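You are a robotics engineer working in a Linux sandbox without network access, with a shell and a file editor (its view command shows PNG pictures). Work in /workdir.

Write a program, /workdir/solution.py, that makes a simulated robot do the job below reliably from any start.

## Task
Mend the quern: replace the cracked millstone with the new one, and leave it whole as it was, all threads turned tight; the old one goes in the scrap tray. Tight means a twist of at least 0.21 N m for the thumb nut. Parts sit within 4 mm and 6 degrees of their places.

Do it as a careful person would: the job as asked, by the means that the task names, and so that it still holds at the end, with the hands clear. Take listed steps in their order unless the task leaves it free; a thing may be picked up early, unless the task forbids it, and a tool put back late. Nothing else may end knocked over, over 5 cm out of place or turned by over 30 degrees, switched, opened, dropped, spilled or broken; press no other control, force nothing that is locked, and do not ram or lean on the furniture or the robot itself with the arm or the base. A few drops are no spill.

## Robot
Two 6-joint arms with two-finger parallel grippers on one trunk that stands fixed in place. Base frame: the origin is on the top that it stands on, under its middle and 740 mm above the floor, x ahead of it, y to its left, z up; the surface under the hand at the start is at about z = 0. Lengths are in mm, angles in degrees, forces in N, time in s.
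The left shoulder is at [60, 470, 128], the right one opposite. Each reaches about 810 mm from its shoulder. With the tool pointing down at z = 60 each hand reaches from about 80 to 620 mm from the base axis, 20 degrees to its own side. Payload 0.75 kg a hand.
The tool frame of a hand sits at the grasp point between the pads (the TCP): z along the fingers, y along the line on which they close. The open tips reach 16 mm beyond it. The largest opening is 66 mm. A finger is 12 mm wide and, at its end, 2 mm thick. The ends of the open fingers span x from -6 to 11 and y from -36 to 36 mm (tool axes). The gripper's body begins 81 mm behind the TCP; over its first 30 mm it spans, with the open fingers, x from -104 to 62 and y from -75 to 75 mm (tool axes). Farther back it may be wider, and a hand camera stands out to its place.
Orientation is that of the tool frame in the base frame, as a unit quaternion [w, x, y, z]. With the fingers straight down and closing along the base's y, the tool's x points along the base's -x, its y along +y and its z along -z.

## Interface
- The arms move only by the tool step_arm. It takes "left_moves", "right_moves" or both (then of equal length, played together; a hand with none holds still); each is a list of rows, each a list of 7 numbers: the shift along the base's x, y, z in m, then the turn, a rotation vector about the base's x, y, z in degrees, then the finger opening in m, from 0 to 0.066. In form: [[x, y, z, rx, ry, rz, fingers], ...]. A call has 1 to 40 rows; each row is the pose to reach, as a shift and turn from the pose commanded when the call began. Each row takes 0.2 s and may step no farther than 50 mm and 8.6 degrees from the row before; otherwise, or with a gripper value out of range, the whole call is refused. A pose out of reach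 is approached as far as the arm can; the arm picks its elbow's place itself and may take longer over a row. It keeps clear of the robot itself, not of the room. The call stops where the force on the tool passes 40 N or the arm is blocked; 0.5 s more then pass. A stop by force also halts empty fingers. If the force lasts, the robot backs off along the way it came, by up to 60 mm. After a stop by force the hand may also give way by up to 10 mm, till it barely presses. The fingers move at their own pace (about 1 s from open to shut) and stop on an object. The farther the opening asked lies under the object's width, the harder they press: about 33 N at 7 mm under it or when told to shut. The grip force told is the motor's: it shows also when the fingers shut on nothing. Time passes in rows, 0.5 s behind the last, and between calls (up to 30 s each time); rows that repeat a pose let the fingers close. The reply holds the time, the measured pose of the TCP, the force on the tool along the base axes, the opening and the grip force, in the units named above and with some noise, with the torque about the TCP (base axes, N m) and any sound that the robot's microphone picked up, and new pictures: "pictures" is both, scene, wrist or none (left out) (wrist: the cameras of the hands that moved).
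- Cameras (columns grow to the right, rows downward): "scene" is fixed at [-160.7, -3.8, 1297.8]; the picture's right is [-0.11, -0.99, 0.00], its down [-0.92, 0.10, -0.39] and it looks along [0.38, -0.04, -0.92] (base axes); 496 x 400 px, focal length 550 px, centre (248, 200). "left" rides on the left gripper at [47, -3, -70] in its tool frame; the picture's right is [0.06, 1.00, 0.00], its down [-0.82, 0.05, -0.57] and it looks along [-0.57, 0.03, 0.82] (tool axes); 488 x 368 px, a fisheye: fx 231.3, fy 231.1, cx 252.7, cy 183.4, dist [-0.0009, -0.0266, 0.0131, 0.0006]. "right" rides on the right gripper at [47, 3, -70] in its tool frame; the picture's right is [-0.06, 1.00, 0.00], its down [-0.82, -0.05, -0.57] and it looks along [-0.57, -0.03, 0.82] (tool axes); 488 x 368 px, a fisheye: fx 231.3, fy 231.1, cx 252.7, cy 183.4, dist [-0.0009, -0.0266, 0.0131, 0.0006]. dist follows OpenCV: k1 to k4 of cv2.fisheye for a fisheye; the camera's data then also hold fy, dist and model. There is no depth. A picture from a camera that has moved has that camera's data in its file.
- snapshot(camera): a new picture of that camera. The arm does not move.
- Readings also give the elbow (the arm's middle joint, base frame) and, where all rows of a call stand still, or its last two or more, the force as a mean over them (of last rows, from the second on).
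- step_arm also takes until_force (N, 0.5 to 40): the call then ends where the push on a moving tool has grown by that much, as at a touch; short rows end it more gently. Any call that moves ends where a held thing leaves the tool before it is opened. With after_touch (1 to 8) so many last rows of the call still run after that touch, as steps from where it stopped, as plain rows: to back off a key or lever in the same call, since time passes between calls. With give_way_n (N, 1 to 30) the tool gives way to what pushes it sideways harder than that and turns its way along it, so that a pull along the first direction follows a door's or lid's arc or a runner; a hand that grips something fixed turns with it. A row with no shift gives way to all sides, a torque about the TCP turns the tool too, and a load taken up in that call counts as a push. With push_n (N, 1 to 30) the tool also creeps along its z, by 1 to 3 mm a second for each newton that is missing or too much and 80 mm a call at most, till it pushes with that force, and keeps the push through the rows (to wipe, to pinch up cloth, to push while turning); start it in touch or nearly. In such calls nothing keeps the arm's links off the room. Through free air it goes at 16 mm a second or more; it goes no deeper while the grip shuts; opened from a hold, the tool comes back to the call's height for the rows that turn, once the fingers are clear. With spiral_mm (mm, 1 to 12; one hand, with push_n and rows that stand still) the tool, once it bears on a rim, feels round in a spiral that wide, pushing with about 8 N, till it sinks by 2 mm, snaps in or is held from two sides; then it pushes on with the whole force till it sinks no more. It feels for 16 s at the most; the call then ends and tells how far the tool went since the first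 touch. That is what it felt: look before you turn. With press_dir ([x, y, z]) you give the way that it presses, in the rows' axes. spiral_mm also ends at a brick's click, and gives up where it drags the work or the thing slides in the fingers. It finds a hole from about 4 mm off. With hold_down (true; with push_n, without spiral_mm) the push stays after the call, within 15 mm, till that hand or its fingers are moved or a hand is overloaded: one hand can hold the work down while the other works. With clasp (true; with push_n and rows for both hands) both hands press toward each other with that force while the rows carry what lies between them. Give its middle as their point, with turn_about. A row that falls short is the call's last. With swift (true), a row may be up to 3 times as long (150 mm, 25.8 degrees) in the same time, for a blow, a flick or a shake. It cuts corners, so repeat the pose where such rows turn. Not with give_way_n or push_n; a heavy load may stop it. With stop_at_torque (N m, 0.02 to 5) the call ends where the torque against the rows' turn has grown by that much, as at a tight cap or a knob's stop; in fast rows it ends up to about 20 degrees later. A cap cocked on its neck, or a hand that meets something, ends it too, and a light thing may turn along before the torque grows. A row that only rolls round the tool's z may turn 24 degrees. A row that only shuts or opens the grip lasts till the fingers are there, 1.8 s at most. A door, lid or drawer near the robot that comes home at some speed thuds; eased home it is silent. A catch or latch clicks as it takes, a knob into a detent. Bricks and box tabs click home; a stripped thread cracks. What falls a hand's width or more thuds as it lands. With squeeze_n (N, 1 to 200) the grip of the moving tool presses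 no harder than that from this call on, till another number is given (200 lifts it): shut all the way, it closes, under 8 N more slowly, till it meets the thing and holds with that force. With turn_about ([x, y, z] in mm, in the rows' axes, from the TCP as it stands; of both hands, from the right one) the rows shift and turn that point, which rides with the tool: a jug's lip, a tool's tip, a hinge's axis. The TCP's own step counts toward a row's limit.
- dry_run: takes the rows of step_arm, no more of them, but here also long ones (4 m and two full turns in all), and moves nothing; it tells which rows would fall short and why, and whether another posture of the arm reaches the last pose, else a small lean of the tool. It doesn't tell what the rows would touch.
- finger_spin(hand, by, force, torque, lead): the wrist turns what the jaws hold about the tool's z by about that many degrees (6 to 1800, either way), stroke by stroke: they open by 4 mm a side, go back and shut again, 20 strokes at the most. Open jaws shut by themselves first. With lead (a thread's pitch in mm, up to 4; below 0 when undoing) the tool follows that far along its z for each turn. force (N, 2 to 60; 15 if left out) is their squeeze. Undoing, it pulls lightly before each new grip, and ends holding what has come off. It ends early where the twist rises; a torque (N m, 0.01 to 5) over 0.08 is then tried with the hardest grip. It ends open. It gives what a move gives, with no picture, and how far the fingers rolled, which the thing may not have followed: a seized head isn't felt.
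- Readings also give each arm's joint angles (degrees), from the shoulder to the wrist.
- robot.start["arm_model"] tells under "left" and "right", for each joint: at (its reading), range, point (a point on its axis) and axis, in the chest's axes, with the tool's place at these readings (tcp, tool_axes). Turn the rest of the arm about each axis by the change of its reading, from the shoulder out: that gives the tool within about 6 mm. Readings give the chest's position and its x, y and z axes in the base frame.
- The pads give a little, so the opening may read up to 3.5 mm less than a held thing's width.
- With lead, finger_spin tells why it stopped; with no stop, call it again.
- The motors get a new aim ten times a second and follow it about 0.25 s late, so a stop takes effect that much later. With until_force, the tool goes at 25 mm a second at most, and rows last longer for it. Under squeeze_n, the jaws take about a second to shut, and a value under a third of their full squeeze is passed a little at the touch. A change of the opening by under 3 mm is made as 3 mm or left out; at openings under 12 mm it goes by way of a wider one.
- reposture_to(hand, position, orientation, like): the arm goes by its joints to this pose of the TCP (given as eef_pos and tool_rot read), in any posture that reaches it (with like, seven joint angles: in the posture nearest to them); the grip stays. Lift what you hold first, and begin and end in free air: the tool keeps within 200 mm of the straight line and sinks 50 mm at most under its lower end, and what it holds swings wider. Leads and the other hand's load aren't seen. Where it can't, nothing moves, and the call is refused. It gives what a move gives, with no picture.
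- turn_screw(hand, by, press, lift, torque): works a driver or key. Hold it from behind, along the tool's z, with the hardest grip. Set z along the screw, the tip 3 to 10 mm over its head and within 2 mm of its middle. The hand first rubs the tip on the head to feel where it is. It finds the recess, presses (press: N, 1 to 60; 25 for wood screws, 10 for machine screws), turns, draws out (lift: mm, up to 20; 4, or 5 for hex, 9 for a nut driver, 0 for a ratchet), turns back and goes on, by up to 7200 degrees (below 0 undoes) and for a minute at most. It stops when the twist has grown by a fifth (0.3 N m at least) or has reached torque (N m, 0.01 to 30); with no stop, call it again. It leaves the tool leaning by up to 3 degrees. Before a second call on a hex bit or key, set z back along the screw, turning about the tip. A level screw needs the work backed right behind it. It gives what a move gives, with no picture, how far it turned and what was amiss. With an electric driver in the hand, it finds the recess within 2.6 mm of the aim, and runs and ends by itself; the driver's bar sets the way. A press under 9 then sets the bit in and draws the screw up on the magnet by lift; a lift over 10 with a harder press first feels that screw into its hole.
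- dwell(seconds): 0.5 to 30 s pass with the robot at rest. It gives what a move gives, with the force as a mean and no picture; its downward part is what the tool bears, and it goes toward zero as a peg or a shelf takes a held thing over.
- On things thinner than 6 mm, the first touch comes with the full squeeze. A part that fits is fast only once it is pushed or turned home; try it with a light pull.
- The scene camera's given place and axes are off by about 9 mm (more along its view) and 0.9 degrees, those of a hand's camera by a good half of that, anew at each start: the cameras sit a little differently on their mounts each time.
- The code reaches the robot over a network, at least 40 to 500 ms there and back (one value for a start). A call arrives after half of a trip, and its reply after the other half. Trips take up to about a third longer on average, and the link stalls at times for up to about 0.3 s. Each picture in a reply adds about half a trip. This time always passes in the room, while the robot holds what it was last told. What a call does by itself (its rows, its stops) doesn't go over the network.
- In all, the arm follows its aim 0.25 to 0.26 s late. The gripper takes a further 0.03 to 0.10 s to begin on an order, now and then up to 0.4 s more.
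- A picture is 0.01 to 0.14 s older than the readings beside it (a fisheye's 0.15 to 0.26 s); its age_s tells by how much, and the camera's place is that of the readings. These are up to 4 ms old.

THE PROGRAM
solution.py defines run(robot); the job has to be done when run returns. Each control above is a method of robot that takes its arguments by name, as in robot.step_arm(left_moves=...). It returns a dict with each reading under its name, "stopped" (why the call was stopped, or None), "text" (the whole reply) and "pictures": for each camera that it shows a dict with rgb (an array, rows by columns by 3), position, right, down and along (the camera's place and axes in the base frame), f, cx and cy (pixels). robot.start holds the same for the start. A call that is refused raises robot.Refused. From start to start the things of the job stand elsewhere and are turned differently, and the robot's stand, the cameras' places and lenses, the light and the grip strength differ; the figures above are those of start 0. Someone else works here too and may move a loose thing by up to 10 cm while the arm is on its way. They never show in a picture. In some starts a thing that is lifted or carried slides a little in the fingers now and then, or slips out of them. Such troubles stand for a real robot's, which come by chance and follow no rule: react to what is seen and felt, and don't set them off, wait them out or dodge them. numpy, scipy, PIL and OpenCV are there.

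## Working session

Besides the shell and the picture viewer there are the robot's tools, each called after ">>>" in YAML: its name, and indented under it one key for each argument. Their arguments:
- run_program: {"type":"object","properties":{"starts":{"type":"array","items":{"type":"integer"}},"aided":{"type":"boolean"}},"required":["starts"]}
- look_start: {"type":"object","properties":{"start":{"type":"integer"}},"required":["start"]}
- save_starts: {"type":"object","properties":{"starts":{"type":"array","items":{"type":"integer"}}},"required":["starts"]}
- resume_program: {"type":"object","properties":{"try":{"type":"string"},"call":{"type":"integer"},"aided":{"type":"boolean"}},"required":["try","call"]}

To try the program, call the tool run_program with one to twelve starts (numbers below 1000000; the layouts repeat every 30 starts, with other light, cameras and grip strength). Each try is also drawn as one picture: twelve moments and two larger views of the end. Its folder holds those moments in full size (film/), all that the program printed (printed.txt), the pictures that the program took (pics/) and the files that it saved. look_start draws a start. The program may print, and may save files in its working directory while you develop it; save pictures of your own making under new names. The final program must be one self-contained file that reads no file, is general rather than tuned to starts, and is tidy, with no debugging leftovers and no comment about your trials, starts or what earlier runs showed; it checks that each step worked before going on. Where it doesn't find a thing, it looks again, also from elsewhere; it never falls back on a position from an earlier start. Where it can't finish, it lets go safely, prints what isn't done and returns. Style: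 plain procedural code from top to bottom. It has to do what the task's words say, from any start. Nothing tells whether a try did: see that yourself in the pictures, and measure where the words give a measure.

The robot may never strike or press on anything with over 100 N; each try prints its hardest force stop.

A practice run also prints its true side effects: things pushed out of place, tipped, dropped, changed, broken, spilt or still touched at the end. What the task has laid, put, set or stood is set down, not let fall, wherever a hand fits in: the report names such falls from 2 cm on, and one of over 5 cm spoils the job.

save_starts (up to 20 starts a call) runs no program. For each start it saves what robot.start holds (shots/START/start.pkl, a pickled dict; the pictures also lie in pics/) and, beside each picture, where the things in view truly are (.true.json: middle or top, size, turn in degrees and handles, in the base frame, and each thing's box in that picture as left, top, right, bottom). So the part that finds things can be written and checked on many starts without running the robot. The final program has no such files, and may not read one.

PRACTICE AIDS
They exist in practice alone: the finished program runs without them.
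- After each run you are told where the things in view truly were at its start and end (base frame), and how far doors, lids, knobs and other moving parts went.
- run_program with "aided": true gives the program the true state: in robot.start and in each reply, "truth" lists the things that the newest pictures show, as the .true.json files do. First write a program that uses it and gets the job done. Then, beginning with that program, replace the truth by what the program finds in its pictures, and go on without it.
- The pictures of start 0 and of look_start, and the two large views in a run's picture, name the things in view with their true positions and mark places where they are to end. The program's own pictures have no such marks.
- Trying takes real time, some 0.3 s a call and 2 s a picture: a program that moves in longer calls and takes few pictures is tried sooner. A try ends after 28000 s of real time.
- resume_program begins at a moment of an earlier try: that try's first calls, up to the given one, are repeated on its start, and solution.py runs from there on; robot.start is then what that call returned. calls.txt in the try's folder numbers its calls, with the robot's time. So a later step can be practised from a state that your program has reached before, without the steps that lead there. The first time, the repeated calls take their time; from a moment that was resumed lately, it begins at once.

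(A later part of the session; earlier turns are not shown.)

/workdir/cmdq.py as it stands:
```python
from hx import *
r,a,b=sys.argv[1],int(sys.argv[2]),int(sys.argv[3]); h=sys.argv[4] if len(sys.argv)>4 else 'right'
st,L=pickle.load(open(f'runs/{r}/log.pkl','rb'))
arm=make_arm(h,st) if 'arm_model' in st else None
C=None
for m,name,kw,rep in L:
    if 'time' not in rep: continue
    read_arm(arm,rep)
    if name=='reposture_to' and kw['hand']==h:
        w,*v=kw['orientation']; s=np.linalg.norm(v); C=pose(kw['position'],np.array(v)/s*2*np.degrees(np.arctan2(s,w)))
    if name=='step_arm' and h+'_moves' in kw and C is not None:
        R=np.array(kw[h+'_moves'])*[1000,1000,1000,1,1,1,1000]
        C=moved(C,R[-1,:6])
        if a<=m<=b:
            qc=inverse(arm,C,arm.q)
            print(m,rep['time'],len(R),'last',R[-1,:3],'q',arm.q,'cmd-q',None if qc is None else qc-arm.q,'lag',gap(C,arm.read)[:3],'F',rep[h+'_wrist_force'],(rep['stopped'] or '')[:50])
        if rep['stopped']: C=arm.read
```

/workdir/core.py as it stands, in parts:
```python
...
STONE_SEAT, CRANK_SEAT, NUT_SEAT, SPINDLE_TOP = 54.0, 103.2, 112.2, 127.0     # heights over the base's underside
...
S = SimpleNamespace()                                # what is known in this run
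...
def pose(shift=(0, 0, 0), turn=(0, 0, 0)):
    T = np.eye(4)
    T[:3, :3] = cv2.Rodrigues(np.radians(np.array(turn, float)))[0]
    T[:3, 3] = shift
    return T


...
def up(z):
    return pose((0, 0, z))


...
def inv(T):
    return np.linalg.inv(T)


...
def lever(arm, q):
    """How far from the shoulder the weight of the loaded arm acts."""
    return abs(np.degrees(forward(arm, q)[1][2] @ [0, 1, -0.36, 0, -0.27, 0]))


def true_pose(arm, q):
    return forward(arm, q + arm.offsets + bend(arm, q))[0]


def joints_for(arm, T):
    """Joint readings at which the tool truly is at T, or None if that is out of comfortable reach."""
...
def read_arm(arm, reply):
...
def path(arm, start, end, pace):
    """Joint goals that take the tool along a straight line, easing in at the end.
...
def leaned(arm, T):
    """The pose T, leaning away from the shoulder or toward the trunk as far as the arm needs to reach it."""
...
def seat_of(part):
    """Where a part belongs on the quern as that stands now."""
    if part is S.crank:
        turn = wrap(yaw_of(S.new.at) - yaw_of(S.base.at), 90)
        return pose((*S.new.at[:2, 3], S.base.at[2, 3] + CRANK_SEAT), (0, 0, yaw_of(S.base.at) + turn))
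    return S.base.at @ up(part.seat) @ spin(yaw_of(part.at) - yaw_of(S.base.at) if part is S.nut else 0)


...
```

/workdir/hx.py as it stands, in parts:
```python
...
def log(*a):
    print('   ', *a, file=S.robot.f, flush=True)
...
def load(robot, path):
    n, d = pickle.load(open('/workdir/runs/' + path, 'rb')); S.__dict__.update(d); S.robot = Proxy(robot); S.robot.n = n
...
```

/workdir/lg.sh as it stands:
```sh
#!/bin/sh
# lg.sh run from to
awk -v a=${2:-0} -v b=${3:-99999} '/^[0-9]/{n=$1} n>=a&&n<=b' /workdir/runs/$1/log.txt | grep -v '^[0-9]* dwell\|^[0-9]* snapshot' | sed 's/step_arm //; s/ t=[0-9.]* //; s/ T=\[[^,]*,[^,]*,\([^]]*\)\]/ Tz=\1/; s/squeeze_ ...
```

```bash
cd /workdir && cat src/d_vision.py src/e_calib.py
```

```text
# ---------------------------------------------------------------- cameras and outlines

def camera_pose(picture):
    return pose(picture["position"], rotvec(np.array([picture["right"], picture["down"], picture["along"]]).T))


def project(lens, P):
    """Pixels of points given in the camera's frame."""
    r = np.hypot(P[..., 0], P[..., 1]) + 1e-9
    if lens.get("model") == "fisheye":
        angle = np.arctan2(r, P[..., 2])
        scale = angle * np.polyval([*lens["dist"][::-1], 1.0], angle ** 2) / r
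    else:
        scale = 1 / np.maximum(P[..., 2], 1.0)
    return P[..., :2] * scale[..., None] * [lens["f"], lens.get("fy", lens["f"])] + [lens["cx"], lens["cy"]]


def ray(lens, pixel):
    v = (np.asarray(pixel, float) - [lens["cx"], lens["cy"]]) / [lens["f"], lens.get("fy", lens["f"])]
    r = np.hypot(v[..., 0], v[..., 1]) + 1e-9
    angle = np.arctan(r)
    if lens.get("model") == "fisheye":
        for _ in range(8):
            angle = r / np.polyval([*lens["dist"][::-1], 1.0], angle ** 2)
    return np.concatenate([v * (np.sin(angle) / r)[..., None], np.cos(angle)[..., None]], -1)


def make_view(picture, arm=None):
    """A picture with its camera's pose, a colour-stressed copy and the mask of its usable pixels."""
    rgb = np.asarray(picture["rgb"], np.float32)
    grey = rgb.mean(2, keepdims=True)
    view = SimpleNamespace(lens=picture, rgb=rgb, vivid=cv2.GaussianBlur(2 * rgb - grey, (0, 0), 0.7), arm=arm,
                           clear=np.zeros(rgb.shape[:2], np.uint8))
    view.clear[3:-3, 3:-3] = 1
    if arm is None:
        view.at = S.scene_fix @ camera_pose(picture)
        return view
    view.q, view.at = arm.q, arm.at @ arm.mount
    rows, columns = np.indices(view.clear.shape)
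    view.clear[np.hypot(columns - picture["cx"], rows - picture["cy"]) > 238] = 0
    for side in (-1, 1):
        P = put(inv(arm.mount), (np.array(FINGER_HULL, float) + [0, arm.width / 2, 0]) * [1, side, 1])
        ring = P[cv2.convexHull(np.float32(P[:, :2] / P[:, 2:]), returnPoints=False).ravel()]
        border = np.int32(project(picture, np.linspace(ring, np.roll(ring, -1, 0), 12, axis=1).reshape(-1, 3)))
        cv2.fillPoly(view.clear, [border], 0)
        cv2.polylines(view.clear, [border], True, 0, 7)
    return view


def usable(view, pixels):
    p = np.round(pixels).astype(int)
    return view.clear[p[..., 1].clip(0, view.clear.shape[0] - 1), p[..., 0].clip(0, view.clear.shape[1] - 1)] > 0


def circle(x, y, radius, z, count):
    a = np.arange(count) * 2 * np.pi / count
    return np.c_[x + radius * np.cos(a), y + radius * np.sin(a), np.full(count, z)], np.c_[-np.sin(a), np.cos(a), 0 * a]


def segment(a, b, count):
    a, b = np.array(a, float), np.array(b, float)
    return a + (b - a) * (np.arange(count)[:, None] + 0.5) / count, np.tile((b - a) / np.linalg.norm(b - a), (count, 1))


def edges(solid, eye):
    """Points and directions along the edges and silhouettes of a solid."""
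    kind, z0, z1 = solid[0], solid[-2], solid[-1]
    if kind in ("box", "slot"):
        x0, x1, y0, y1 = solid[1:5]
        corners, found = [(x0, y0), (x1, y0), (x1, y1), (x0, y1)], []
        for a, b in zip(corners, corners[1:] + corners[:1]):
            count = 3 + 5 * round(np.hypot(a[0] - b[0], a[1] - b[1]) / 20)
            found.append(segment((*a, z1), (*b, z1), count))
            if kind == "box":
                found += [segment((*a, z0), (*b, z0), count), segment((*a, z0), (*a, z1), 3)]
        return found
    if kind == "lip":
        P, along = circle(0, 0, (solid[1] + solid[2]) / 2, (z0 + z1) / 2, 60)
        out = np.cross(along, P - eye)
        out *= (solid[2] - solid[1]) / 2 / np.linalg.norm(out, axis=1, keepdims=True)
        return [(P + out, along), (P - out, along)]
    if kind == "spot":
        return [circle(*solid[1:5], 12)]
    x, y, radius = solid[1:4] if kind == "rod" else (0, 0, solid[2])
    found = [circle(x, y, radius, z, 60 if radius > 25 else 28) for z in ((z0, z1) if kind == "rod" else (z0,))]
    for side in (-1, 1):
        a = np.arctan2(eye[1] - y, eye[0] - x) + side * np.arccos(min(1, radius / np.hypot(eye[0] - x, eye[1] - y)))
        rim = x + radius * np.cos(a), y + radius * np.sin(a)
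        found.append(segment((*rim, z0), (*rim, z1), 6))
    return found


def between(start, d, low, high):
    d = np.where(abs(d) < 1e-9, 1e-9, d)
    return np.minimum((low - start) / d, (high - start) / d), np.maximum((low - start) / d, (high - start) / d)


def within(start, d, radius):
    a, b = (d[:, :2] ** 2).sum(1) + 1e-12, d[:, :2] @ start[:2]
    square = b * b - a * (start[:2] @ start[:2] - radius ** 2)
    root = np.sqrt(np.maximum(square, 0))
    return np.where(square > 0, (-b - root) / a, 9), np.where(square > 0, (-b + root) / a, 9)


def hidden(solids, eye, P):
    """Which points lie behind one of the solids, seen from the eye."""
    d, hit = P - eye, np.zeros(len(P), bool)
    for solid in solids:
        kind = solid[0]
        skin = 1.5 if kind == "lip" else 0.3
        spans = [between(eye[2], d[:, 2], solid[-2] + skin, solid[-1] - skin)]
        if kind == "box":
            spans += [between(eye[k], d[:, k], solid[1 + 2 * k] + skin, solid[2 + 2 * k] - skin) for k in (0, 1)]
        elif kind == "rod":
            spans.append(within(eye - [solid[1], solid[2], 0], d, solid[3] - skin))
        elif kind in ("spot", "slot"):
            continue
        else:
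            spans.append(within(eye, d, solid[2] - skin))
        enter, leave = np.max(spans, 0)[0].clip(0), np.min(spans, 0)[1].clip(None, 1)
        through = enter < leave
        if kind in ("tube", "lip"):
            hole = within(eye, d, solid[1] + skin)
            through &= (enter < hole[0]) | (leave > hole[1])
        hit |= through
    return hit


def outline(view, solids, T, others=()):
    """Visible edge points of a part at the pose T: in the part's frame, as pixels, and their normals."""
    to_camera = inv(view.at) @ T
    eye = inv(to_camera)[:3, 3]
    found = [edge for solid in solids for edge in edges(solid, eye)]
    P, along = np.vstack([e[0] for e in found]), np.vstack([e[1] for e in found])
    seen = ~hidden(solids, eye, P)
    for other, place in others:
        seen &= ~hidden(other, put(inv(place) @ T, eye), put(inv(place) @ T, P))
    return (P[seen], *pixels_and_normals(view.lens, to_camera, P[seen], along[seen]))


def pixels_and_normals(lens, to_camera, P, along):
    pixels = project(lens, put(to_camera, P))
    tangent = project(lens, put(to_camera, P + 0.1 * along)) - pixels
    return pixels, tangent[:, ::-1] * [-1, 1] / (np.linalg.norm(tangent, axis=1, keepdims=True) + 1e-12)


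def nearest_edges(image, pixels, normals, reach):
    """For each pixel the picture's edge along its normal, and how much that edge counts (0 to 1)."""
    s = np.arange(-reach - 1.5, reach + 1.51, 0.5)
    line = pixels[:, None] + normals[:, None] * s[None, :, None]
    aside = (normals[:, ::-1] * [-1, 1])[:, None]
    colour = sum(cv2.remap(image, np.float32(line + k * aside), None, cv2.INTER_LINEAR, borderMode=cv2.BORDER_REPLICATE)
                 for k in (-1.2, 0, 1.2)) / 3
    slope = np.linalg.norm(colour[:, 4:] - colour[:, :-4], axis=2) / np.sqrt(colour[:, 2:-2].mean(2).clip(0) + 15)
    before, here, after, s = slope[:, :-2], slope[:, 1:-1], slope[:, 2:], s[3:-3]
    score = ((here >= before) & (here > after)) * np.minimum(here, 3 + 0.2 * here) * np.exp(-0.85 * (s / reach) ** 2)
    pick = np.arange(len(pixels)), score.argmax(1)
    bow = np.minimum(before[pick] - 2 * here[pick] + after[pick], -1e-6)
    offset = s[pick[1]] + np.clip(0.25 * (before[pick] - after[pick]) / bow, -0.5, 0.5)
    return pixels + normals * offset[:, None], (score[pick] > 0) * np.clip((here[pick] - 0.5) / 1.5, 0, 1)


def match(view, solids, T, reach, others=()):
    """Pairs a part's visible edge points with edges in the picture."""
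    P, pixels, normals = outline(view, solids, T, others)
    keep = usable(view, pixels)
    if not keep.any():
        return P[keep], pixels[keep], normals[keep], np.zeros(0)
    found, weight = nearest_edges(view.vivid, pixels[keep], normals[keep], reach)
    return P[keep], found, normals[keep], weight


def misfit(lens, to_camera, pairs):
    P, found, normals, _ = pairs
    return ((project(lens, put(to_camera, P)) - found) * normals).sum(1)


def refine(views, solids, T, spread, others=(), prior=None, reaches=(8, 6, 4, 3, 3, 2, 2)):
    """Fits a part's pose to the views. spread: how far each of its six values may be from the prior's.

    Returns the pose and the share of its visible outline that the pictures confirm."""
    prior, stiffness = T if prior is None else prior, 4 / np.array(spread, float) ** 2
    for reach in reaches:
        pairs = [match(view, solids, T, reach, others) for view in views]
        weight = np.concatenate([p[3] for p in pairs])
        if len(weight) < 8:
            return T, 0.0
        for _ in range(3):
            errors = [np.concatenate([misfit(view.lens, inv(view.at) @ T @ step(v), p) for view, p in zip(views, pairs)])
                      for v in np.vstack([np.zeros(6), 1e-3 * np.eye(6)])]
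            error, J = errors[0], (np.array(errors[1:]) - errors[0]).T / 1e-3
            w = weight / (1 + (4 * error / reach) ** 2)
            drift = gap(inv(prior) @ T, np.eye(4))
            T = T @ step(-np.linalg.solve(J.T @ (J * w[:, None]) + np.diag(stiffness),
                                          J.T @ (w * error) + stiffness * drift))
    return T, np.mean((abs(error) < 0.9) * np.minimum(1, 3 * weight))


def likeness(view, part):
    """How well each pixel has the part's colour (0 to 1)."""
    logs = np.log(cv2.GaussianBlur(view.rgb, (0, 0), 1) + 6)
    ratios = logs[..., ::2] - logs[..., 1:2]
    return np.max([np.exp(-0.5 * (((ratios - tint[:2]) / tint[2:]) ** 2).sum(2)) for tint in part.tints], 0)


def painted(view, part, T):
    """How well the part's marks have its colour, if it is at T."""
    pixels = project(view.lens, put(inv(view.at) @ T, part.marks))
    column, row = np.round(pixels[usable(view, pixels)]).astype(int).T
    return np.percentile(likeness(view, part)[row, column], 65) if len(row) else 0.0


def evidence(view, part):
    """Padded maps: how strong the picture's edges are in eight directions, and the part's colour."""
    image = cv2.GaussianBlur(view.vivid, (0, 0), 1)
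    scale = 4 * np.sqrt(image.mean(2).clip(0) + 15)
    gx, gy, maps = cv2.Sobel(image, cv2.CV_32F, 1, 0), cv2.Sobel(image, cv2.CV_32F, 0, 1), []
    for a in np.arange(8) * np.pi / 8:
        across, along = gx * np.cos(a) + gy * np.sin(a), gy * np.cos(a) - gx * np.sin(a)
        maps.append(np.clip((np.linalg.norm(across, axis=2) - np.linalg.norm(along, axis=2)) / scale, 0, 1.5))
    maps = [np.where(view.clear > 0, m, 0.15).astype(np.float32) for m in maps + [likeness(view, part)]]
    return [np.pad(cv2.GaussianBlur(m, (0, 0), 1.5), 2 * SLIDE + 1, constant_values=0.15) for m in maps]


def slide(view, maps, part, T):
    """Slides the part's outline over the picture. Returns the best score and the pose there."""
    def mean(layers, pixels):
        corners = np.round(pixels).astype(int).clip(-SLIDE, np.array(view.clear.shape[::-1]) + SLIDE) + SLIDE + 1
        return sum(maps[k][v:v + 2 * SLIDE + 1:2, u:u + 2 * SLIDE + 1:2] for k, (u, v) in zip(layers, corners)) / len(pixels)

    P, pixels, normals = outline(view, part.solids, T)
    marks = project(view.lens, put(inv(view.at) @ T, part.marks))
    directions = np.round(np.arctan2(normals[:, 1], normals[:, 0]) / np.pi * 8).astype(int) % 8
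    score = mean(directions, pixels) * (0.3 + mean([8] * len(marks), marks))
    row, column = np.unravel_index(score.argmax(), score.shape)
    middle, eye = put(T, P.mean(0)), view.at[:3, 3]
    sight = view.at[:3, :3] @ ray(view.lens, project(view.lens, put(inv(view.at), middle)) + 2 * np.array([column, row]) - SLIDE)
    if sight[2] > -0.15:
        return 0.0, T
    return score.max(), pose(eye + sight * (middle[2] - eye[2]) / sight[2] - middle) @ T


def search(view, part, guesses, spread, others=(), allowed=lambda T: True):
    """The best fit of a part near any of the guesses: its pose and how sure it is (0 to 1)."""
    maps, hits = evidence(view, part), [(0, T) for T in guesses]
    for keep in (16, 5):
        hits = sorted((slide(view, maps, part, T) for _, T in hits), key=lambda hit: -hit[0] * allowed(hit[1]))[:keep]
    fits = [refine([view], part.solids, T, spread, others) for _, T in hits]
    return max(((T, share * min(1, 2.5 * painted(view, part, T)) * allowed(T)) for T, share in fits), key=lambda fit: fit[1])


def around(view, part, centre, radius):
    """Upright guesses that cover a square round a point, at all turns of the part."""
    spacing = 1.6 * SLIDE * np.linalg.norm(view.at[:3, 3] - centre) / view.lens["f"]
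    offsets = spacing * np.arange(-int(radius / spacing + 0.5), int(radius / spacing + 0.5) + 1)
    return [pose(centre + np.array([x, y, 0]), (0, 0, yaw)) for x in offsets for y in offsets
            for yaw in np.arange(0, part.period, 15)]


# ---------------------------------------------------------------- self-calibration

def finger_pairs(arm, views, mount, reach):
    """Pairs the ends of the open fingers with edges in a blend of the views, where only they stand still."""
    blend = cv2.GaussianBlur(np.float32(np.percentile([view.rgb for view in views], 70, axis=0)), (0, 0), 0.7)
    found = [segment(*(np.array(FINGER_END) + [0, OPEN / 2, 0]) * [1, side, 1], 30) for side in (-1, 1)]
    P, along = np.vstack([e[0][3:-3] for e in found]), np.vstack([e[1][3:-3] for e in found])
    pixels, normals = pixels_and_normals(views[0].lens, inv(mount), P, along)
    edge, weight = nearest_edges(blend, pixels, normals, reach)
    return P, edge, normals, weight


def adjust(views, fits):
    """Finds the joint offsets and camera mounts of both arms and the quern's pose that explain the views.

    fits holds for each view the quern's pose in that camera's frame."""
    arms = list(S.arms.values())
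    mounts, quern = [arm.mount for arm in arms], S.base.at
    bends = [bend(view.arm, view.q) for view in views]
    spread = np.r_[np.tile([1.5, 1.5, 1.5, 3, 3, 6, 6, 6, 6, 0.5, 0.5, 0.5], 2), 50, 50, 20]

    def unpack(x):
        placed = [step(x[12 * k + 6:12 * k + 12]) @ mount for k, mount in enumerate(mounts)]
        base = quern @ pose((x[24], x[25], 0), (0, 0, x[26]))
        eyes = [forward(view.arm, view.q + x[12 * k:12 * k + 6] + sag)[0] @ placed[k]
                for view, sag in zip(views, bends) for k in [HANDS.index(view.arm.name)]]
        return placed, base, eyes

    def pose_errors(x):
        _, base, eyes = unpack(x)
        errors = [gap(eye @ fit @ up(80), base @ up(80)) * [1, 1, 1, 2, 2, 2] for eye, fit in zip(eyes, fits)]
        return np.r_[np.ravel(errors), x / spread]

    def edge_errors(x):
        placed, base, eyes = unpack(x)
        errors = [misfit(view.lens, inv(eye) @ base, p) * p[3] for view, eye, p in zip(views, eyes, pairs)]
        errors += [misfit(own[0].lens, inv(mount), p) * p[3] for own, mount, p in zip(by_arm, placed, tips)]
        return np.concatenate(errors + [x / spread])

    x = least_squares(pose_errors, np.zeros(27), loss="soft_l1", max_nfev=12).x
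    by_arm = [[view for view in views if view.arm is arm] for arm in arms]
    for reach in (6, 4, 2, 2):
        placed, base, eyes = unpack(x)
        for view, eye in zip(views, eyes):
            view.at = eye
        pairs = [match(view, S.whole.solids, base, reach) for view in views]
        tips = [finger_pairs(arm, own, mount, reach + 1) for arm, own, mount in zip(arms, by_arm, placed)]
        x = least_squares(edge_errors, x, loss="cauchy", f_scale=reach / 3, max_nfev=4).x
    placed, S.base.at, eyes = unpack(x)
    for k, arm in enumerate(arms):
        arm.offsets, arm.mount = x[12 * k:12 * k + 6], placed[k]
        arm.at = true_pose(arm, arm.q)
    for view, eye in zip(views, eyes):
        view.at = eye
    return [np.mean((abs(misfit(view.lens, inv(view.at) @ S.base.at, p)) < 1) & (p[3] > 0.2)) for view, p in zip(views, pairs)]


def viewpoint(arm, target, lean, roll, swing, distance):
    """A tool pose that points at the target from a distance, leaning at least so much."""
    for lean in np.arange(lean, 50, 3):
        T = pose(target) @ spin(swing) @ pose(-target) @ aim(arm, target, lean, roll)
        T = T @ up(-max(distance, (220 - target[2]) / -T[2, 2]))
        if joints_for(arm, T) is not None:
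            return T
    return None


def find_quern():
    """The whole quern's rough pose in the scene camera's picture, and that view."""
    for _ in range(3):
        view = photo()
        guesses = around(view, S.whole, np.array([300, 0, BOARD_Z]), 190)
        T, sure = search(view, S.whole, guesses, [30, 30, 0.1, 0.1, 0.1, 10])
        if sure > 0.45:
            return T, view
    raise Stuck("the quern was not found")


def calibrate():
    """Looks at the quern from all round with each hand, and finds where the hands and the quern truly are."""
    for _ in range(3):
        S.base.at, overview = find_quern()
        rough, views, fits = S.base.at, [], []
        guesses = [rough @ pose((x, y, z), (0, 0, yaw)) for x in (-28, 0, 28) for y in (-28, 0, 28)
                   for z in (-14, 0, 14) for yaw in (-7, 0, 7)]
        for arm in S.arms.values():
            for angles in VIEWPOINTS:
                T = viewpoint(arm, put(rough, (0, 0, 90)), *angles)
                if T is None:
                    continue
                glide(arm, T, 35)
                view = photo(arm)
                fit, sure = search(view, S.whole, guesses, [20, 20, 20, 6, 6, 8])
                if sure > 0.3:
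                    views.append(view)
                    fits.append(inv(view.at) @ fit)
            withdraw(arm)
        if min(sum(view.arm is arm for view in views) for arm in S.arms.values()) >= 6:
            shares = adjust(views, fits)
            if np.sort(shares)[1] > 0.45:
                S.scene_fix = pose(S.base.at[:3, 3] - rough[:3, 3]) @ S.scene_fix
                return views, shares
    raise Stuck("the hands could not be calibrated on the quern")
```

```bash
cd /workdir && cat src/f_parts.py; cat hx.py stub.py final.py
```

```text
# ---------------------------------------------------------------- the parts

def make_part(name, solids, marks, tints, period, **handling):
    """marks: points that show its colour; tints: means and spreads of log red/green and log blue/green.

    It is held at the height anchor on its axis by the tool's point pad, across its width, and then hangs
    so far below the TCP. Going onto the spindle, it may catch and should rest so high over its seat."""
    return SimpleNamespace(name=name, solids=solids, marks=np.array(marks, float), tints=np.array(tints),
                           period=period, at=None, mounted=False, **handling)


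def stacked(*layers):
    """The solids of parts that sit on one axis, each at its height."""
    return [(*solid[:-2], solid[-2] + z, solid[-1] + z) for solids, z in layers for solid in solids]


def make_parts():
    red, face = [(1.25, -0.6, 0.4, 0.7), (0.55, -0.08, 0.22, 0.15)], circle(0, 0, 34, 23, 12)[0]
    bar = np.array([(-70, 0, 14), (-63, 9, 14), (-63, -9, 14), (-55, 0, 14), (-30, 0, 7), (30, 0, 7), (48, 0, 7)])
    stone = dict(anchor=37, pad=(3, 0, 6), width=26, hang=48, squeeze=200, heavy=True, spare=28, wobble=4,
                 seat=STONE_SEAT, catch=SPINDLE_TOP - STONE_SEAT, rest=0)
    S.base = make_part("quern base", BASE, circle(0, 0, 72, 26, 12)[0], [(0.6, -0.9, 0.3, 0.5)], 90)
    S.old = make_part("cracked millstone", STONE, face, [(0.2, -0.65, 0.2, 0.3)], 120, **stone)
    S.new = make_part("new millstone", STONE, face, [(-0.02, 0.0, 0.12, 0.15)], 120, **stone)
    S.crank = make_part("crank", CRANK, bar, red, 360, anchor=18.5, pad=(2.5, 0, 0), width=30, hang=26, squeeze=200,
                        heavy=False, spare=10, wobble=2, seat=CRANK_SEAT, catch=8, rest=0)
    S.nut = make_part("thumb nut", NUT, circle(0, 0, 9.5, 12.5, 8)[0], [(0.28, -1.4, 0.2, 0.7)], 15,
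                      anchor=20, pad=(0.8, 0, 0), width=30, hang=21, squeeze=20, heavy=False, spare=0, wobble=0.6,
                      seat=NUT_SEAT, catch=SPINDLE_TOP - NUT_SEAT, rest=8.3)
    S.tray = make_part("scrap tray", TRAY, circle(0, 0, 54, 4, 12)[0], [(0.02, -0.1, 0.12, 0.15)], 90, wobble=0.3)
    whole = stacked((BASE, 0), (STONE, STONE_SEAT), (CRANK, CRANK_SEAT), (NUT, NUT_SEAT))
    S.whole = make_part("quern", whole, bar + [0, 0, CRANK_SEAT], red, 360)
    S.parts = [S.base, S.old, S.new, S.crank, S.nut, S.tray]


def screens(part):
    """The other parts, which may hide some of this one."""
    return [(p.solids, p.at) for p in S.parts if p is not part and p is not S.tray and p.at is not None]


def track_quern(view, anywhere=True):
    """Follows the quern, which slides easily, with all that sits on it. Tells whether it was seen."""
    T, sure = refine([view], BASE, S.base.at, [4, 4, 2, 0.2, 0.2, 3], screens(S.base))
    log("quern seen %.2f" % sure, show(T))
    if sure < 0.55 and anywhere:
        guesses = around(view, S.base, S.base.at[:3, 3], 100)
        T, sure = max((T, sure), search(view, S.base, guesses, [8, 8, 2, 0.2, 0.2, 8]), key=lambda fit: fit[1])
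    if sure < 0.4:
        return False
    T = pose(T[:3, 3], (0, 0, yaw_of(S.base.at) + wrap(yaw_of(T) - yaw_of(S.base.at), 90)))
    for part in S.parts:
        if part.mounted:
            part.at = T @ inv(S.base.at) @ part.at
    S.base.at = T
    return True


def observe(view, part, spread, radius=0.0, guesses=()):
    """Updates a part's pose from a view; if need be, it tries the guesses and searches that far round."""
    best = refine([view], part.solids, part.at, spread, screens(part))
    if best[1] < 0.65:
        fits = [best] + [refine([view], part.solids, T, spread, screens(part)) for T in guesses]
        fits = [(T, share * min(1, 0.5 + 2.5 * painted(view, part, T))) for T, share in fits]
        if not part.mounted:
            guesses = [part.at, *guesses] + (around(view, part, part.at[:3, 3], radius) if radius else [])
            fits.append(search(view, part, guesses, spread, screens(part)))
        best = max(fits, key=lambda fit: fit[1])
    log(part.name, "seen %.2f" % best[1], show(best[0]), "change", gap(best[0], part.at))
    if best[1] > 0.45:
        part.at = best[0]
    return best[1] > 0.45


def tilt_stone(view, stone):
    """Finds how a loose stone leans, as it does across the board's edge. Tells whether it was seen."""
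    level = pose(put(stone.at, (0, 0, 23)), (0, 0, yaw_of(stone.at)))
    guesses = [stone.at] + [level @ spin(side) @ pose(turn=(tilt, 0, 0)) @ spin(-side) @ up(-23)
                            for tilt in (7, 14) for side in range(0, 360, 45)]
    fits = [refine([view], STONE[:2], T, [15, 15, 4, 5, 5, 0.1], screens(stone)) for T in guesses]
    T, sure = max(fits, key=lambda fit: fit[1] + 0.06 * (fit is fits[0]))
    log("stone tilt %.2f" % sure, show(T))
    if sure > 0.6:
        stone.at = T
    return sure > 0.6


def turn_stone(view, stone):
    """Finds how a stone is turned, from its three feed holes and its square."""
    def score(T):
        P, found, normals, weight = pairs = match(view, STONE[2:], T, 3, screens(stone) + [(STONE[:2], T)])
        return np.sum(weight * np.exp(-(misfit(view.lens, inv(view.at) @ T, pairs) / 1.5) ** 2) - 0.3)

    best = max((stone.at @ spin(angle) for angle in range(0, 360, 4)), key=score)
    fits = [refine([view], STONE, best @ spin(angle), [1, 1, 1, 1, 1, 5], screens(stone), reaches=(4, 3, 2, 2))[0]
            for angle in (0, 120, 240)]
    log("stone turn", [(round(yaw_of(T)), round(score(T), 1)) for T in fits])
    stone.at = max(fits, key=score)


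def overview():
    """A view from the scene camera, with the hands out of the way."""
    for arm in S.arms.values():
        withdraw(arm)
    return photo()


def bare_board(view):
    """A 4 mm grid of points at the board's height, and at which of them the scene camera sees the blue board."""
    x, y = np.meshgrid(np.arange(0.0, 600, 4), np.arange(-460.0, 460, 4), indexing="ij")
    P = np.stack([x, y, 0 * x + BOARD_Z], -1)
    pixels = project(view.lens, put(inv(view.at), P))
    colour = cv2.remap(cv2.GaussianBlur(view.rgb, (0, 0), 1), np.float32(pixels), None, cv2.INTER_LINEAR)
    blue = np.log((colour[..., 2] + 4) / (colour[..., 0] + 4))
    ring = abs(np.linalg.norm(P - S.base.at[:3, 3], axis=2) - 125) < 10
    bare = blue > np.percentile(blue[ring], 70) - 0.2
    bare &= colour[..., 2] > 0.6 * np.median(colour[ring & bare, 2])
    bare = cv2.morphologyEx(np.uint8(bare), cv2.MORPH_CLOSE, np.ones((2, 2)))
    _, labels, stats, middles = cv2.connectedComponentsWithStats(bare)
    return P, bare * ((stats[:, cv2.CC_STAT_AREA] > 300) & (middles[:, 1] > 20))[labels]


def spot(view, part):
    """Finds a loose part on or near the board in the scene camera's view."""
    P, bare = bare_board(view)
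    rim = cv2.convexHull(np.float32(P[bare > 0, :2]))

    def on_board(T, margin=80):
        return cv2.pointPolygonTest(rim, T[:2, 3].tolist(), True) > -margin

    guesses = [T for T in around(view, part, np.array([260, 0, BOARD_Z]), 450) if on_board(T, 110)]
    T, sure = search(view, part, guesses, [30, 30, 0.1, 0.1, 0.1, 10], allowed=on_board)
    log(part.name, "spotted %.2f" % sure, show(T))
    if sure > 0.35:
        part.at = T
    return sure > 0.35


def free_places(view, arm):
    """A free place on the board for the crank and one for the nut, within the arm's reach."""
    P, bare = bare_board(view)
    room = 4 * cv2.distanceTransform(np.pad(bare, 1), cv2.DIST_L2, 5)[1:-1, 1:-1]
    distance = np.linalg.norm(P - S.base.at[:3, 3], axis=2)
    reach = np.linalg.norm(P[..., :2] - arm.points[0][:2], axis=2)
    cost = (0.02 * distance + 0.5 * (175 - distance).clip(0) + (reach - 500).clip(0) + (200 - reach).clip(0)
            + (P[..., 0] - 440).clip(0) + (100 - P[..., 0]).clip(0))
    options = []
    for yaw in np.arange(0, 180, 15):
        along = spin(yaw)[:2, 0] / 4
        fit = np.min([np.roll(room, np.round(k * along).astype(int), (0, 1)) - margin
                      for k, margin in ((-65, 20), (-30, 15), (0, 28), (30, 15), (65, 20))], 0).clip(None, 25) - cost
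        for index in np.argsort(-fit, None)[:200:20]:
            crank = pose(P.reshape(-1, 3)[index], (0, 0, yaw))
            local = put(inv(crank), P)
            beside = np.hypot((abs(local[..., 0]) - 65).clip(0), local[..., 1]) - 20
            nut = (np.minimum(room, beside) - 20).clip(None, 25) - cost
            options.append((min(fit.flat[index], nut.max()) + 0.1 * (fit.flat[index] + nut.max()), crank,
                            pose(P.reshape(-1, 3)[nut.argmax()])))
    return max(options, key=lambda option: option[0])[1:]


"""dev harness: logging proxy, checkpoints, truth comparison"""
import sys, pickle, time, copy, os
sys.path.insert(0, '/workdir')
import numpy as np
import core
from core import *
np.set_printoptions(precision=1, suppress=True, linewidth=200)
class Proxy:
    def __init__(s, robot):
        s.r = robot; s.start = robot.start; s.Refused = robot.Refused; s.n = 0; s.log = []; s.T = {}; s.f = open('log.txt', 'w'); s.last = robot.start; s.t0 = time.time(); s.cpu = time.process_time()
        s.note(robot.start)
    def note(s, r):
        for t in r.get('truth') or []: s.T[t['name']] = t
    def __getattr__(s, name):
        def f(**kw):
            r = getattr(s.r, name)(**kw); s.n += 1; s.note(r)
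            if 'time' in r: s.last = r
            s.log.append((s.n, name, kw, dict(r)))
            h = 'left' if 'left_moves' in kw or kw.get('hand') == 'left' else 'right' if 'right_moves' in kw or kw.get('hand') == 'right' else None
            line = f"{s.n} {name} t={r.get('time')} " + ' '.join(f'{k}={v}' for k, v in kw.items() if not k.endswith('_moves') and k not in ('pictures', 'position', 'orientation'))
            if h:
                a = copy.copy(S.arms[h]); read_arm(a, r)
                line += f" {h[0]} rows={len(kw.get(h+'_moves', []))} at={a.at[:3,3]} tilt={gap(a.at, spin(yaw_of(a.at)+180)@DOWN)[3:5]} j7={a.q[5]:.1f} F={r[h+'_wrist_force']} T={r[h+'_torque']} w={r[h+'_grip_width']}/{r[h+'_grip_force']}"
            if r.get('stopped'): line += ' STOPPED ' + r['stopped']
            for l in r['text'].split('\n'):
                k = l.split(':')[0]
                if not (k.startswith(('time', 'stops so far', 'chest', 'left_', 'right_', 'taken', 'stopped')) or 'joints allow' in k): line += ' # ' + l
            print(line, file=s.f, flush=True)
            return r
        return f
def log(*a):
    print('   ', *a, file=S.robot.f, flush=True)
def say(*a):
    print(*a); log(*a)
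def tr(*names):
    for n in names:
        t = S.robot.T.get(n)
        if t: log('truth', n, t['centre'], 'yaw', t['yaw'], 'tilt', t['tilt'])
def save(name):
    d = {k: v for k, v in S.__dict__.items() if k != 'robot'}
    pickle.dump((S.robot.n, d), open(f'ck_{name}.pkl', 'wb')); say('CHECKPOINT', name, S.robot.n)
def load(robot, path):
    n, d = pickle.load(open('/workdir/runs/' + path, 'rb')); S.__dict__.update(d); S.robot = Proxy(robot); S.robot.n = n
def finish():
    pickle.dump((S.robot.start, S.robot.log), open('log.pkl', 'wb'))
    say('calls', S.robot.n, 'real', round(time.time() - S.robot.t0), 'cpu', round(time.process_time() - S.robot.cpu))
def show(T): return f"{T[:3,3]} yaw {yaw_of(T):.1f} tilt {tilt_of(T):.1f}"
def draw(view, items, scale=3):
    im = cv2.resize(view.rgb[:, :, ::-1].copy(), None, fx=scale, fy=scale, interpolation=cv2.INTER_CUBIC).clip(0,255)
    im = (255*(im/255.)**0.7).astype(np.uint8)
    m=cv2.resize(view.clear,None,fx=scale,fy=scale,interpolation=cv2.INTER_NEAREST)
    cv2.drawContours(im,cv2.findContours(m,cv2.RETR_LIST,cv2.CHAIN_APPROX_NONE)[0],-1,(255,0,255),1)
    for px, col in items:
        for x, y in px:
            if abs(x) < 2000 and abs(y) < 2000: cv2.circle(im, (int(round((x+.5)*scale-.5)), int(round((y+.5)*scale-.5))), 1, col, -1)
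    return im
core.log = log; core.show = show; core.say = say; core.tr = tr; core.save = save
VIEWS = []
_photo = core.photo
def photo(arm=None):
    v = _photo(arm); v.n = S.robot.n; v.state = {p.name: (None if p.at is None else p.at.copy(), p.mounted) for p in S.parts}; v.tool = None if arm is None else arm.at.copy()
    VIEWS.append(v); return v
core.photo = photo
_finish = finish
def finish():
    pickle.dump([copy.copy(v) for v in VIEWS], open('views.pkl', 'wb')); _finish()

def reload_parts():
    old = {p.name: p for p in S.parts}; make_parts()
    for p in S.parts: p.at, p.mounted = old[p.name].at, old[p.name].mounted
    for a in S.arms.values():
        if a.load is not None: a.load = [p for p in S.parts if p.name == a.load.name][0]
_observe = core.observe
def observe(view, part, *a, **k):
    r = _observe(view, part, *a, **k); view.after = {p.name: (None if p.at is None else p.at.copy(), p.mounted) for p in S.parts}; return r
core.observe = observe

ALL = ('quern base', 'millstone', 'cracked millstone', 'quern crank', 'thumb nut', 'scrap tray')
def devrun(robot, ck=None, first=0, before=None):
    try:
        if ck:
            load(robot, ck); reload_parts()
            if before: before()
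        else:
            prepare(Proxy(robot)); log([(a.offsets, a.mount[:3, 3]) for a in S.arms.values()], show(S.base.at)); tr(*ALL); save('0')
        for k, (name, action) in enumerate(STEPS):
            if k >= first:
                action(); tr(*ALL); save(str(k + 1))
        say('mended')
        let_go()
    finally:
        finish()
import sys; sys.path.insert(0, '/workdir')
from hx import *
def run(robot): devrun(robot)
import re
src = open('/workdir/core.py').read().split('\n')
out = [l for l in src if not re.match(r'\s*(log|tr|say|save)\(', l)]
text = '\n'.join(out).rstrip('\n') + '\n'
assert not re.search(r'\b(log|tr|show|say|save)\(', text.replace('np.log(', ''))
open('/workdir/solution.py', 'w').write(text)
print(len(out), 'lines; longest', max(map(len, out)))
```

```bash
cd /workdir && export OMP_NUM_THREADS=1; python3 cmdq.py 031_start42 268 292 left | cut -c1-250; sh lg.sh 031_start35 328 360 200; python3 cmdq.py 031_start35 328 360 left | cut -c1-250
```

```text
268 479.5 3 last [ 0.9 -1.4 19.1] q [ 59.4  -0.7 124.9  -1.9  50.4   5.3] cmd-q [-0.1 -1.7 -1.  -0.1 -0.2  0.1] lag [ 4.8 -7.2 14.4] F [0.6, -0.8, -7.7] 
269 481.2 5 last [ 2.  -4.6 20.2] q [ 59.6  -2.1 122.5  -2.2  53.4   6.1] cmd-q [ 0.  -2.  -0.9 -0.  -0.1 -0.2] lag [ 3.7 -6.6 16.5] F [0.3, -1.1, -8.3] 
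272 485.6 10 last [ -1.7   5.4 129.1] q [ 59.5  -9.7 104.8  -2.   78.8   5. ] cmd-q [-0.1 -1.8 -1.1  0.1 -0.4  0.1] lag [ 1.6 -2.  16.6] F [-0.5, 0.3, -8.1] 
273 490.4 20 last [  40.9 -143.5   -7.6] q [63.4 13.1 78.6 -0.8 74.9 -0.6] cmd-q [ 0.2 -0.8 -1.2 -0.2 -0.4  0.1] lag [ 1.2 -4.  14.1] F [-2.1, 4.8, -6.9] 
274 495.1 20 last [ 22.  -77.2  -3.9] q [64.7 27.9 57.8 -0.3 77.1 -4.7] cmd-q [ 0.1 -0.7 -1.6  0.   0.  -0.2] lag [ 0.6 -3.8 16.9] F [-2.6, 6.5, -7.6] 
275 499.8 20 last [  9.1 -32.4  -7.3] q [65.2 36.6 44.9 -0.  80.5 -6.4] cmd-q [ 0.1 -0.9 -1.4  0.2 -0.2 -0.6] lag [-0.2 -3.5 18.4] F [-4.1, 8.4, -8.7] 
276 504.6 20 last [  5.  -17.7 -17.4] q [65.4 43.5 35.5  0.3 83.7 -7.9] cmd-q [ 0.  -1.2 -0.8  0.2 -0.6 -0.4] lag [ 0.5 -2.8 17.9] F [-3.7, 9.4, -7.3] 
277 506.5 6 last [  1.1  -5.7 -15.7] q [65.5 46.7 32.6  0.4 84.5 -8.7] cmd-q [ 0.  -1.3 -0.8  0.2 -0.5 -0.2] lag [ 0.1 -2.8 19.2] F [-4.8, 9.9, -7.2] 
278 509.9 13 last [ 0.9  7.1 41.4] q [65.3 47.  26.6  0.3 89.3 -7.4] cmd-q [-0.1 -2.7 -0.2 -0.1 -0.8  0.1] lag [ 0.6  0.7 31.3] F [-1.0, 4.3, -7.3] 
281 516.2 20 last [-6.5 20.8  2.2] q [65.1 46.4 34.6  0.4 89.1 -7.7] cmd-q [-0.1 -6.9 -0.6 -0.  -0.1 -0.1] lag [-0.4  4.8 75.1] F [13.2, -26.6, -4.3] 
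282 518.1 20 last [-10.6  30.7   1.5] q [65.  46.1 36.9  0.4 88.4 -8.1] cmd-q [ -0.5 -12.    5.5   0.1   2.6  -0.1] lag [-10.2  31.4  86.4] F [0.0, -0.3, -4.4] stopped in row 6 (left hand): the arm was blocked;
283 520.8 16 last [-16.5  47.6  57.1] q [64.7 44.  43.7  0.3 87.9 -7.7] cmd-q [ -0.2 -12.3   8.   -0.    0.5  -0. ] lag [-11.5  29.3  73.2] F [0.8, -1.5, -3.4] stopped in row 10 (left hand): the force on the to
284 523.6 17 last [-11.5  30.7  72.6] q [64.4 43.4 46.2  0.3 88.  -8.1] cmd-q [  0.  -11.4   5.1  -0.1   1.2  -0. ] lag [-10.5  21.9  80.4] F [0.6, -3.1, 1.2] stopped in row 11 (left hand): the force on the to
285 526.4 18 last [-12.9  22.6  79.8] q [64.4 42.6 47.5  0.2 87.9 -7.7] cmd-q [  0.2 -10.9   4.2   0.1   1.4  -0. ] lag [-11.6  18.9  79.7] F [1.0, -2.2, -0.2] stopped in row 11 (left hand): the force on the to
286 529.1 18 last [-12.1  19.2  80.2] q [64.4 42.2 48.3  0.2 88.  -7.9] cmd-q [  0.2 -10.5   3.4   0.1   1.4  -0.2] lag [-10.5  16.4  80.3] F [0.9, -3.0, -0.4] stopped in row 11 (left hand): the force on the to
287 532.7 18 last [-10.7  16.8  80.7] q [64.3 41.3 49.2  0.4 88.8 -7.9] cmd-q [ 0.4 -9.6  2.5 -0.1  0.6  0. ] lag [-9.  11.3 76.8] F [0.8, -1.2, -4.9] stopped in row 15 (left hand): the force on the to
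288 536.8 17 last [-8.8 11.9 78. ] q [64.4 34.2 50.3  0.2 90.1 -7.7] cmd-q [ 0.3 -2.5  1.1  0.1 -0.2 -0.1] lag [-4.6  3.1 17.4] F [5.7, -11.8, -4.2] 
291 541.8 7 last [-17.1  28.4  -7.8] q [ 64.   50.8  16.8  -3.1 125.9  -6.6] cmd-q [ 1.8 -0.3  2.9  1.  -0.5 -0.2] lag [-17.5  -5.1  -9.6] F [5.6, -0.9, 2.9] 
328 l rows=8 at=[184.2 177.6 208.1] tilt=[-18.7 -15.1] j7=20.0 F=[1.0, -0.3, -8.0] Tz= 0.0 w=26.7/33.0
329 l rows=20 at=[289.2 48.8 202.7] tilt=[-20.8 -18. ] j7=16.5 F=[-2.0, 3.6, -5.5] Tz= 0.01 w=26.7/33.7
330 l rows=20 at=[352.3 -30.1 192.6] tilt=[-21.8 -19.8] j7=15.9 F=[-3.4, 4.9, -6.9] Tz= 0.0 w=26.7/33.2
331 l rows=20 at=[380.2 -66.5 180. ] tilt=[-21.7 -20.4] j7=15.3 F=[-4.6, 8.5, -3.8] Tz= 0.01 w=26.7/32.5
332 l rows=20 at=[394.3 -81.4 161.8] tilt=[-20.9 -19.9] j7=14.4 F=[-3.4, 7.3, -4.1] Tz= -0.05 w=26.7/33.3
333 l rows=20 at=[402.3 -91.4 139.8] tilt=[-19.5 -19.1] j7=13.8 F=[-5.4, 8.8, -7.0] Tz= 0.0 w=26.7/33.1
334 l rows=7 at=[404.7 -94.4 122.5] tilt=[-18.4 -18.5] j7=13.5 F=[-5.4, 8.4, -6.4] Tz= -0.02 w=26.7/33.1
335 l rows=20 at=[406.1 -93.2 109.5] tilt=[-18.5 -18.6] j7=13.8 F=[14.8, -25.1, -1.8] Tz= 0.05 w=26.1/33.0
336 l rows=20 at=[406.7 -92.3 108.7] tilt=[-18.4 -18.8] j7=14.3 F=[-2.5, 5.9, -5.0] Tz= 0.01 w=25.7/33.2 STOPPED stopped in row 14 (left hand): the force on the tool passed its limit at 40 N (the read
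337 l rows=20 at=[404.2 -92.1 112.3] tilt=[-18.6 -18.6] j7=14.5 F=[12.7, -23.6, -4.9] Tz= 0.01 w=25.7/33.1
338 l rows=16 at=[402.8 -90.6 110.9] tilt=[-18.1 -18.2] j7=14.6 F=[-4.6, 7.6, -4.3] Tz= 0.04 w=25.7/33.7 STOPPED stopped in row 10 (left hand): the arm was blocked; the commanded pose is now the measu
339 l rows=20 at=[403.1 -92.1 111.7] tilt=[-18.5 -18.6] j7=14.8 F=[11.0, -21.9, -7.2] Tz= -0.02 w=25.7/33.6
340 l rows=14 at=[403.9 -91.7 112.6] tilt=[-18.6 -18.8] j7=14.9 F=[-0.5, 0.2, -3.0] Tz= 0.05 w=25.7/32.6 STOPPED stopped in row 7 (left hand): the arm was blocked; the commanded pose is now the measur
341 l rows=20 at=[402.1 -91.4 110.5] tilt=[-18.5 -18.5] j7=14.7 F=[11.2, -18.8, -9.2] Tz= -0.05 w=25.7/32.8
342 l rows=11 at=[402. -92.5 120.9] tilt=[-18.9 -18.7] j7=14.1 F=[-2.7, 5.1, -6.2] Tz= -0.01 w=25.7/32.7 STOPPED stopped in row 9 (left hand): the arm was blocked; the commanded pose is now the measur
343 l rows=20 at=[402.3 -92.6 118. ] tilt=[-19. -18.7] j7=14.7 F=[12.6, -21.3, -7.8] Tz= -0.01 w=25.7/33.0
344 l rows=11 at=[403.1 -92.8 121.6] tilt=[-19.1 -18.8] j7=14.9 F=[-4.4, 6.3, -5.9] Tz= 0.0 w=25.7/33.6 STOPPED stopped in row 8 (left hand): the arm was blocked; the commanded pose is now the measure
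 calls 344 real 838 cpu 40
328 514.8 8 last [  1.7   6.1 128.1] q [ 72.9 -22.5 120.2 -11.5  61.   20. ] cmd-q [ 0.  -1.5 -1.4 -0.3  0.2  0.1] lag [ 1.3 -2.2 17.6] F [1.0, -0.3, -8.0] 
329 519.4 20 last [ 105.  -130.8   -7.6] q [ 64.8   5.9  92.1 -10.   56.5  16.5] cmd-q [-0.1 -0.7 -1.1 -0.4 -0.5  0.4] lag [ 3.5 -3.4 14.6] F [-2.0, 3.6, -5.5] 
330 524.0 20 last [ 62.6 -78.4  -6.2] q [62.6 25.2 66.4 -9.7 60.9 15.9] cmd-q [-0.2 -1.  -1.  -0.1 -0.5 -0. ] lag [ 3.5 -1.9 18.1] F [-3.4, 4.9, -6.9] 
331 528.6 20 last [ 28.5 -35.9 -15.7] q [62.  36.8 49.4 -9.6 65.9 15.3] cmd-q [-0.3 -0.7 -1.   0.1 -0.3 -0.2] lag [ 4.  -0.8 14.9] F [-4.6, 8.5, -3.8] 
332 533.2 20 last [ 12.8 -16.1 -17. ] q [61.4 44.3 39.1 -9.1 69.6 14.4] cmd-q [-0.1 -0.7 -1.1 -0.3 -0.3  0.3] lag [ 2.6 -1.7 16. ] F [-3.4, 7.3, -4.1] 
333 537.8 20 last [  8.2 -10.  -17.7] q [61.2 51.6 28.9 -8.9 74.1 13.8] cmd-q [-0.1 -1.6 -0.  -0.2 -1.  -0. ] lag [ 2.7 -1.5 20.2] F [-5.4, 8.8, -7.0] 
334 539.8 7 last [  2.5  -3.1 -17.1] q [61.2 55.2 25.1 -8.9 75.6 13.5] cmd-q [-0.1 -1.8  0.3 -0.1 -1.1 -0.3] lag [ 2.9 -1.5 20.3] F [-5.4, 8.4, -6.4] 
335 544.4 20 last [-2.6  2.3 28.5] q [61.  53.3 31.3 -9.  71.1 13.8] cmd-q [ 0.1 -4.8 -1.2 -0.1  0.6 -0.1] lag [-0.9 -0.5 61.9] F [14.8, -25.1, -1.8] 
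336 547.8 20 last [-2.3  3.9 34.9] q [61.  53.  32.1 -9.2 70.7 14.3] cmd-q [ 0.2 -9.2  1.4  0.  -1.2 -0.1] lag [-3.8  2.4 97.5] F [-2.5, 5.9, -5.0] stopped in row 14 (left hand): the force on the to
337 552.5 20 last [-4.2  1.8 60.4] q [61.1 52.2 32.9 -9.  70.5 14.5] cmd-q [ 0.1 -5.8  1.7 -0.3 -0.9  0.3] lag [-1.7  1.6 56.9] F [12.7, -23.6, -4.9] 
338 555.1 16 last [-3.6  2.9 48.2] q [61.1 52.3 32.7 -8.9 71.3 14.6] cmd-q [ 0.2 -9.8  1.1 -0.2 -1.2  0.3] lag [ -4.    3.  106.5] F [-4.6, 7.6, -4.3] stopped in row 10 (left hand): the arm was blocked
339 559.7 20 last [-2.2  1.  65.6] q [61.2 52.2 32.9 -9.1 70.7 14.8] cmd-q [ 0.1 -6.6  1.7 -0.1 -0.8  0.2] lag [-2.5  2.5 64.8] F [11.0, -21.9, -7.2] 
340 561.6 14 last [-1.5  1.8 42.4] q [61.1 51.9 33.5 -9.1 70.2 14.9] cmd-q [ 0.2 -9.4  0.2 -0.1 -0.2 -0.3] lag [ -4.8   3.9 106.3] F [-0.5, 0.2, -3.0] stopped in row 7 (left hand): the arm was blocked;
341 566.2 20 last [-2.9  1.9 68.6] q [61.2 51.6 34.3 -9.1 69.9 14.7] cmd-q [ 0.1 -6.4  0.4 -0.2 -0.3  0. ] lag [-1.1  1.6 70.7] F [11.2, -18.8, -9.2] 
342 568.5 11 last [-2.5  1.9 37.4] q [61.3 51.9 32.  -8.9 71.5 14.1] cmd-q [ 0.1 -9.4  1.7 -0.2 -1.4  0.2] lag [-3.6  4.6 97.8] F [-2.7, 5.1, -6.2] stopped in row 9 (left hand): the arm was blocked;
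343 573.1 20 last [ 0.3  4.3 64.2] q [61.2 51.6 33.1 -8.9 70.6 14.7] cmd-q [-0.1 -6.5  1.1 -0.3 -0.5  0.1] lag [ 0.1  4.4 67.1] F [12.6, -21.3, -7.8] 
344 575.3 11 last [-0.6  2.3 32.4] q [61.2 51.9 31.9 -8.9 71.3 14.9] cmd-q [-0.1 -9.3  1.9 -0.3 -1.3  0.2] lag [-1.4  6.8 95.9] F [-4.4, 6.3, -5.9] stopped in row 8 (left hand): the arm was blocked;
```

```bash
cd /workdir && export OMP_NUM_THREADS=1; cat > t1.py <<'E'
from hx import *
r='031_start42'
n,d=pickle.load(open(f'runs/{r}/ck_3.pkl','rb')); S.__dict__.update(d)
st,L=pickle.load(open(f'runs/{r}/log.pkl','rb'))
V=pickle.load(open(f'runs/{r}/views.pkl','rb'))
arm=S.arms['left']
v=[v for v in V if v.n==271][0]
S.new.at=v.after['new millstone'][0]; arm.held=inv(v.tool)@S.new.at; arm.load=S.new
rep=[x[3] for x in L if x[0]==272][0]; read_arm(arm,rep)
part=S.new
T=up(SPINDLE_TOP - part.seat + 14) @ seat_of(part) @ inv(arm.held)
print(T, joints_for(arm,T), lever(arm,joints_for(arm,T)))
aside = T[:3, 0] * [-70, -70, 0]
T2=leaned(arm,pose(aside)@T); print(T2, joints_for(arm,T2))
T3=leaned(arm, up(208-T2[2,3])@T2); e=joints_for(arm,T3); print(T3,e,true_pose(arm,e)[:3,3], lever(arm,e))
g=path(arm,arm.q,e,28)
for q in g[::5]+[g[-1]]: print(q,true_pose(arm,q)[:3,3], round(lever(arm,q)))
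print(arm.offsets)
E
python3 t1.py
```

```text
[[ -0.3   0.9   0.  288.3]
 [  0.9   0.3  -0.1 -20.2]
 [ -0.1   0.   -1.  195.4]
 [  0.    0.    0.    1. ]] [64.6 34.3 45.9  0.1 93.7 -7.8] 415.31454543430976
[[ -0.3   0.9   0.1 310.4]
 [  0.9   0.3  -0.3 -86. ]
 [ -0.3   0.   -0.9 195.4]
 [  0.    0.    0.    1. ]] [65.4 45.5 27.4  0.1 88.9 -7. ]
[[ -0.3   0.9   0.1 310.4]
 [  0.9   0.3  -0.4 -86. ]
 [ -0.4   0.   -0.9 208. ]
 [  0.    0.    0.    1. ]] [65.4 41.5 33.2  0.1 84.2 -7.1] [310.4 -86.  208. ] 455.2753601494056
[ 59.8  -8.4 103.5  -1.9  78.4   4.8] [235.6 175.5 209.9] 215
[61.3 -2.1 96.8 -1.7 76.5  3.6] [247.2 134.6 209.5] 251
[62.3  3.6 90.1 -1.5 75.4  2.2] [257.8  97.8 209.4] 284
[63.   8.6 83.9 -1.3 75.   0.9] [266.6  67.1 209.2] 312
[63.7 13.7 77.1 -1.1 74.9 -0.5] [275.3  36.5 208.8] 339
[64.1 18.1 71.1 -0.9 75.3 -1.7] [282.4  12.  208.7] 362
[64.4 21.9 65.4 -0.7 75.9 -2.8] [288.3  -8.6 208.6] 380
[64.6 25.  60.7 -0.6 76.7 -3.6] [292.7 -23.7 208.7] 394
[64.8 27.8 56.4 -0.5 77.5 -4.4] [296.4 -37.1 208.3] 407
[64.9 29.9 52.9 -0.4 78.3 -4.9] [299.1 -46.1 208.6] 416
[65.  32.  49.5 -0.3 79.1 -5.3] [301.6 -54.9 208.5] 424
[65.1 34.  46.3 -0.2 79.9 -5.8] [303.7 -62.5 208.2] 431
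[65.2 35.2 44.1 -0.1 80.6 -6. ] [305.1 -67.  208.3] 436
[65.2 36.5 41.9 -0.1 81.3 -6.3] [306.3 -71.3 208.3] 440
[65.3 37.8 39.7 -0.  82.  -6.5] [307.5 -75.4 208.2] 444
[65.3 39.1 37.5  0.  82.7 -6.7] [308.5 -79.4 208.1] 448
[65.4 40.3 35.4  0.  83.4 -6.9] [309.5 -82.8 208.1] 452
[65.4 41.5 33.2  0.1 84.2 -7.1] [310.4 -86.  208. ] 455
[65.4 41.5 33.2  0.1 84.2 -7.1] [310.4 -86.  208. ] 455
[ 0.1  0.4 -0.9  0.6 -1.2  1.2]
```

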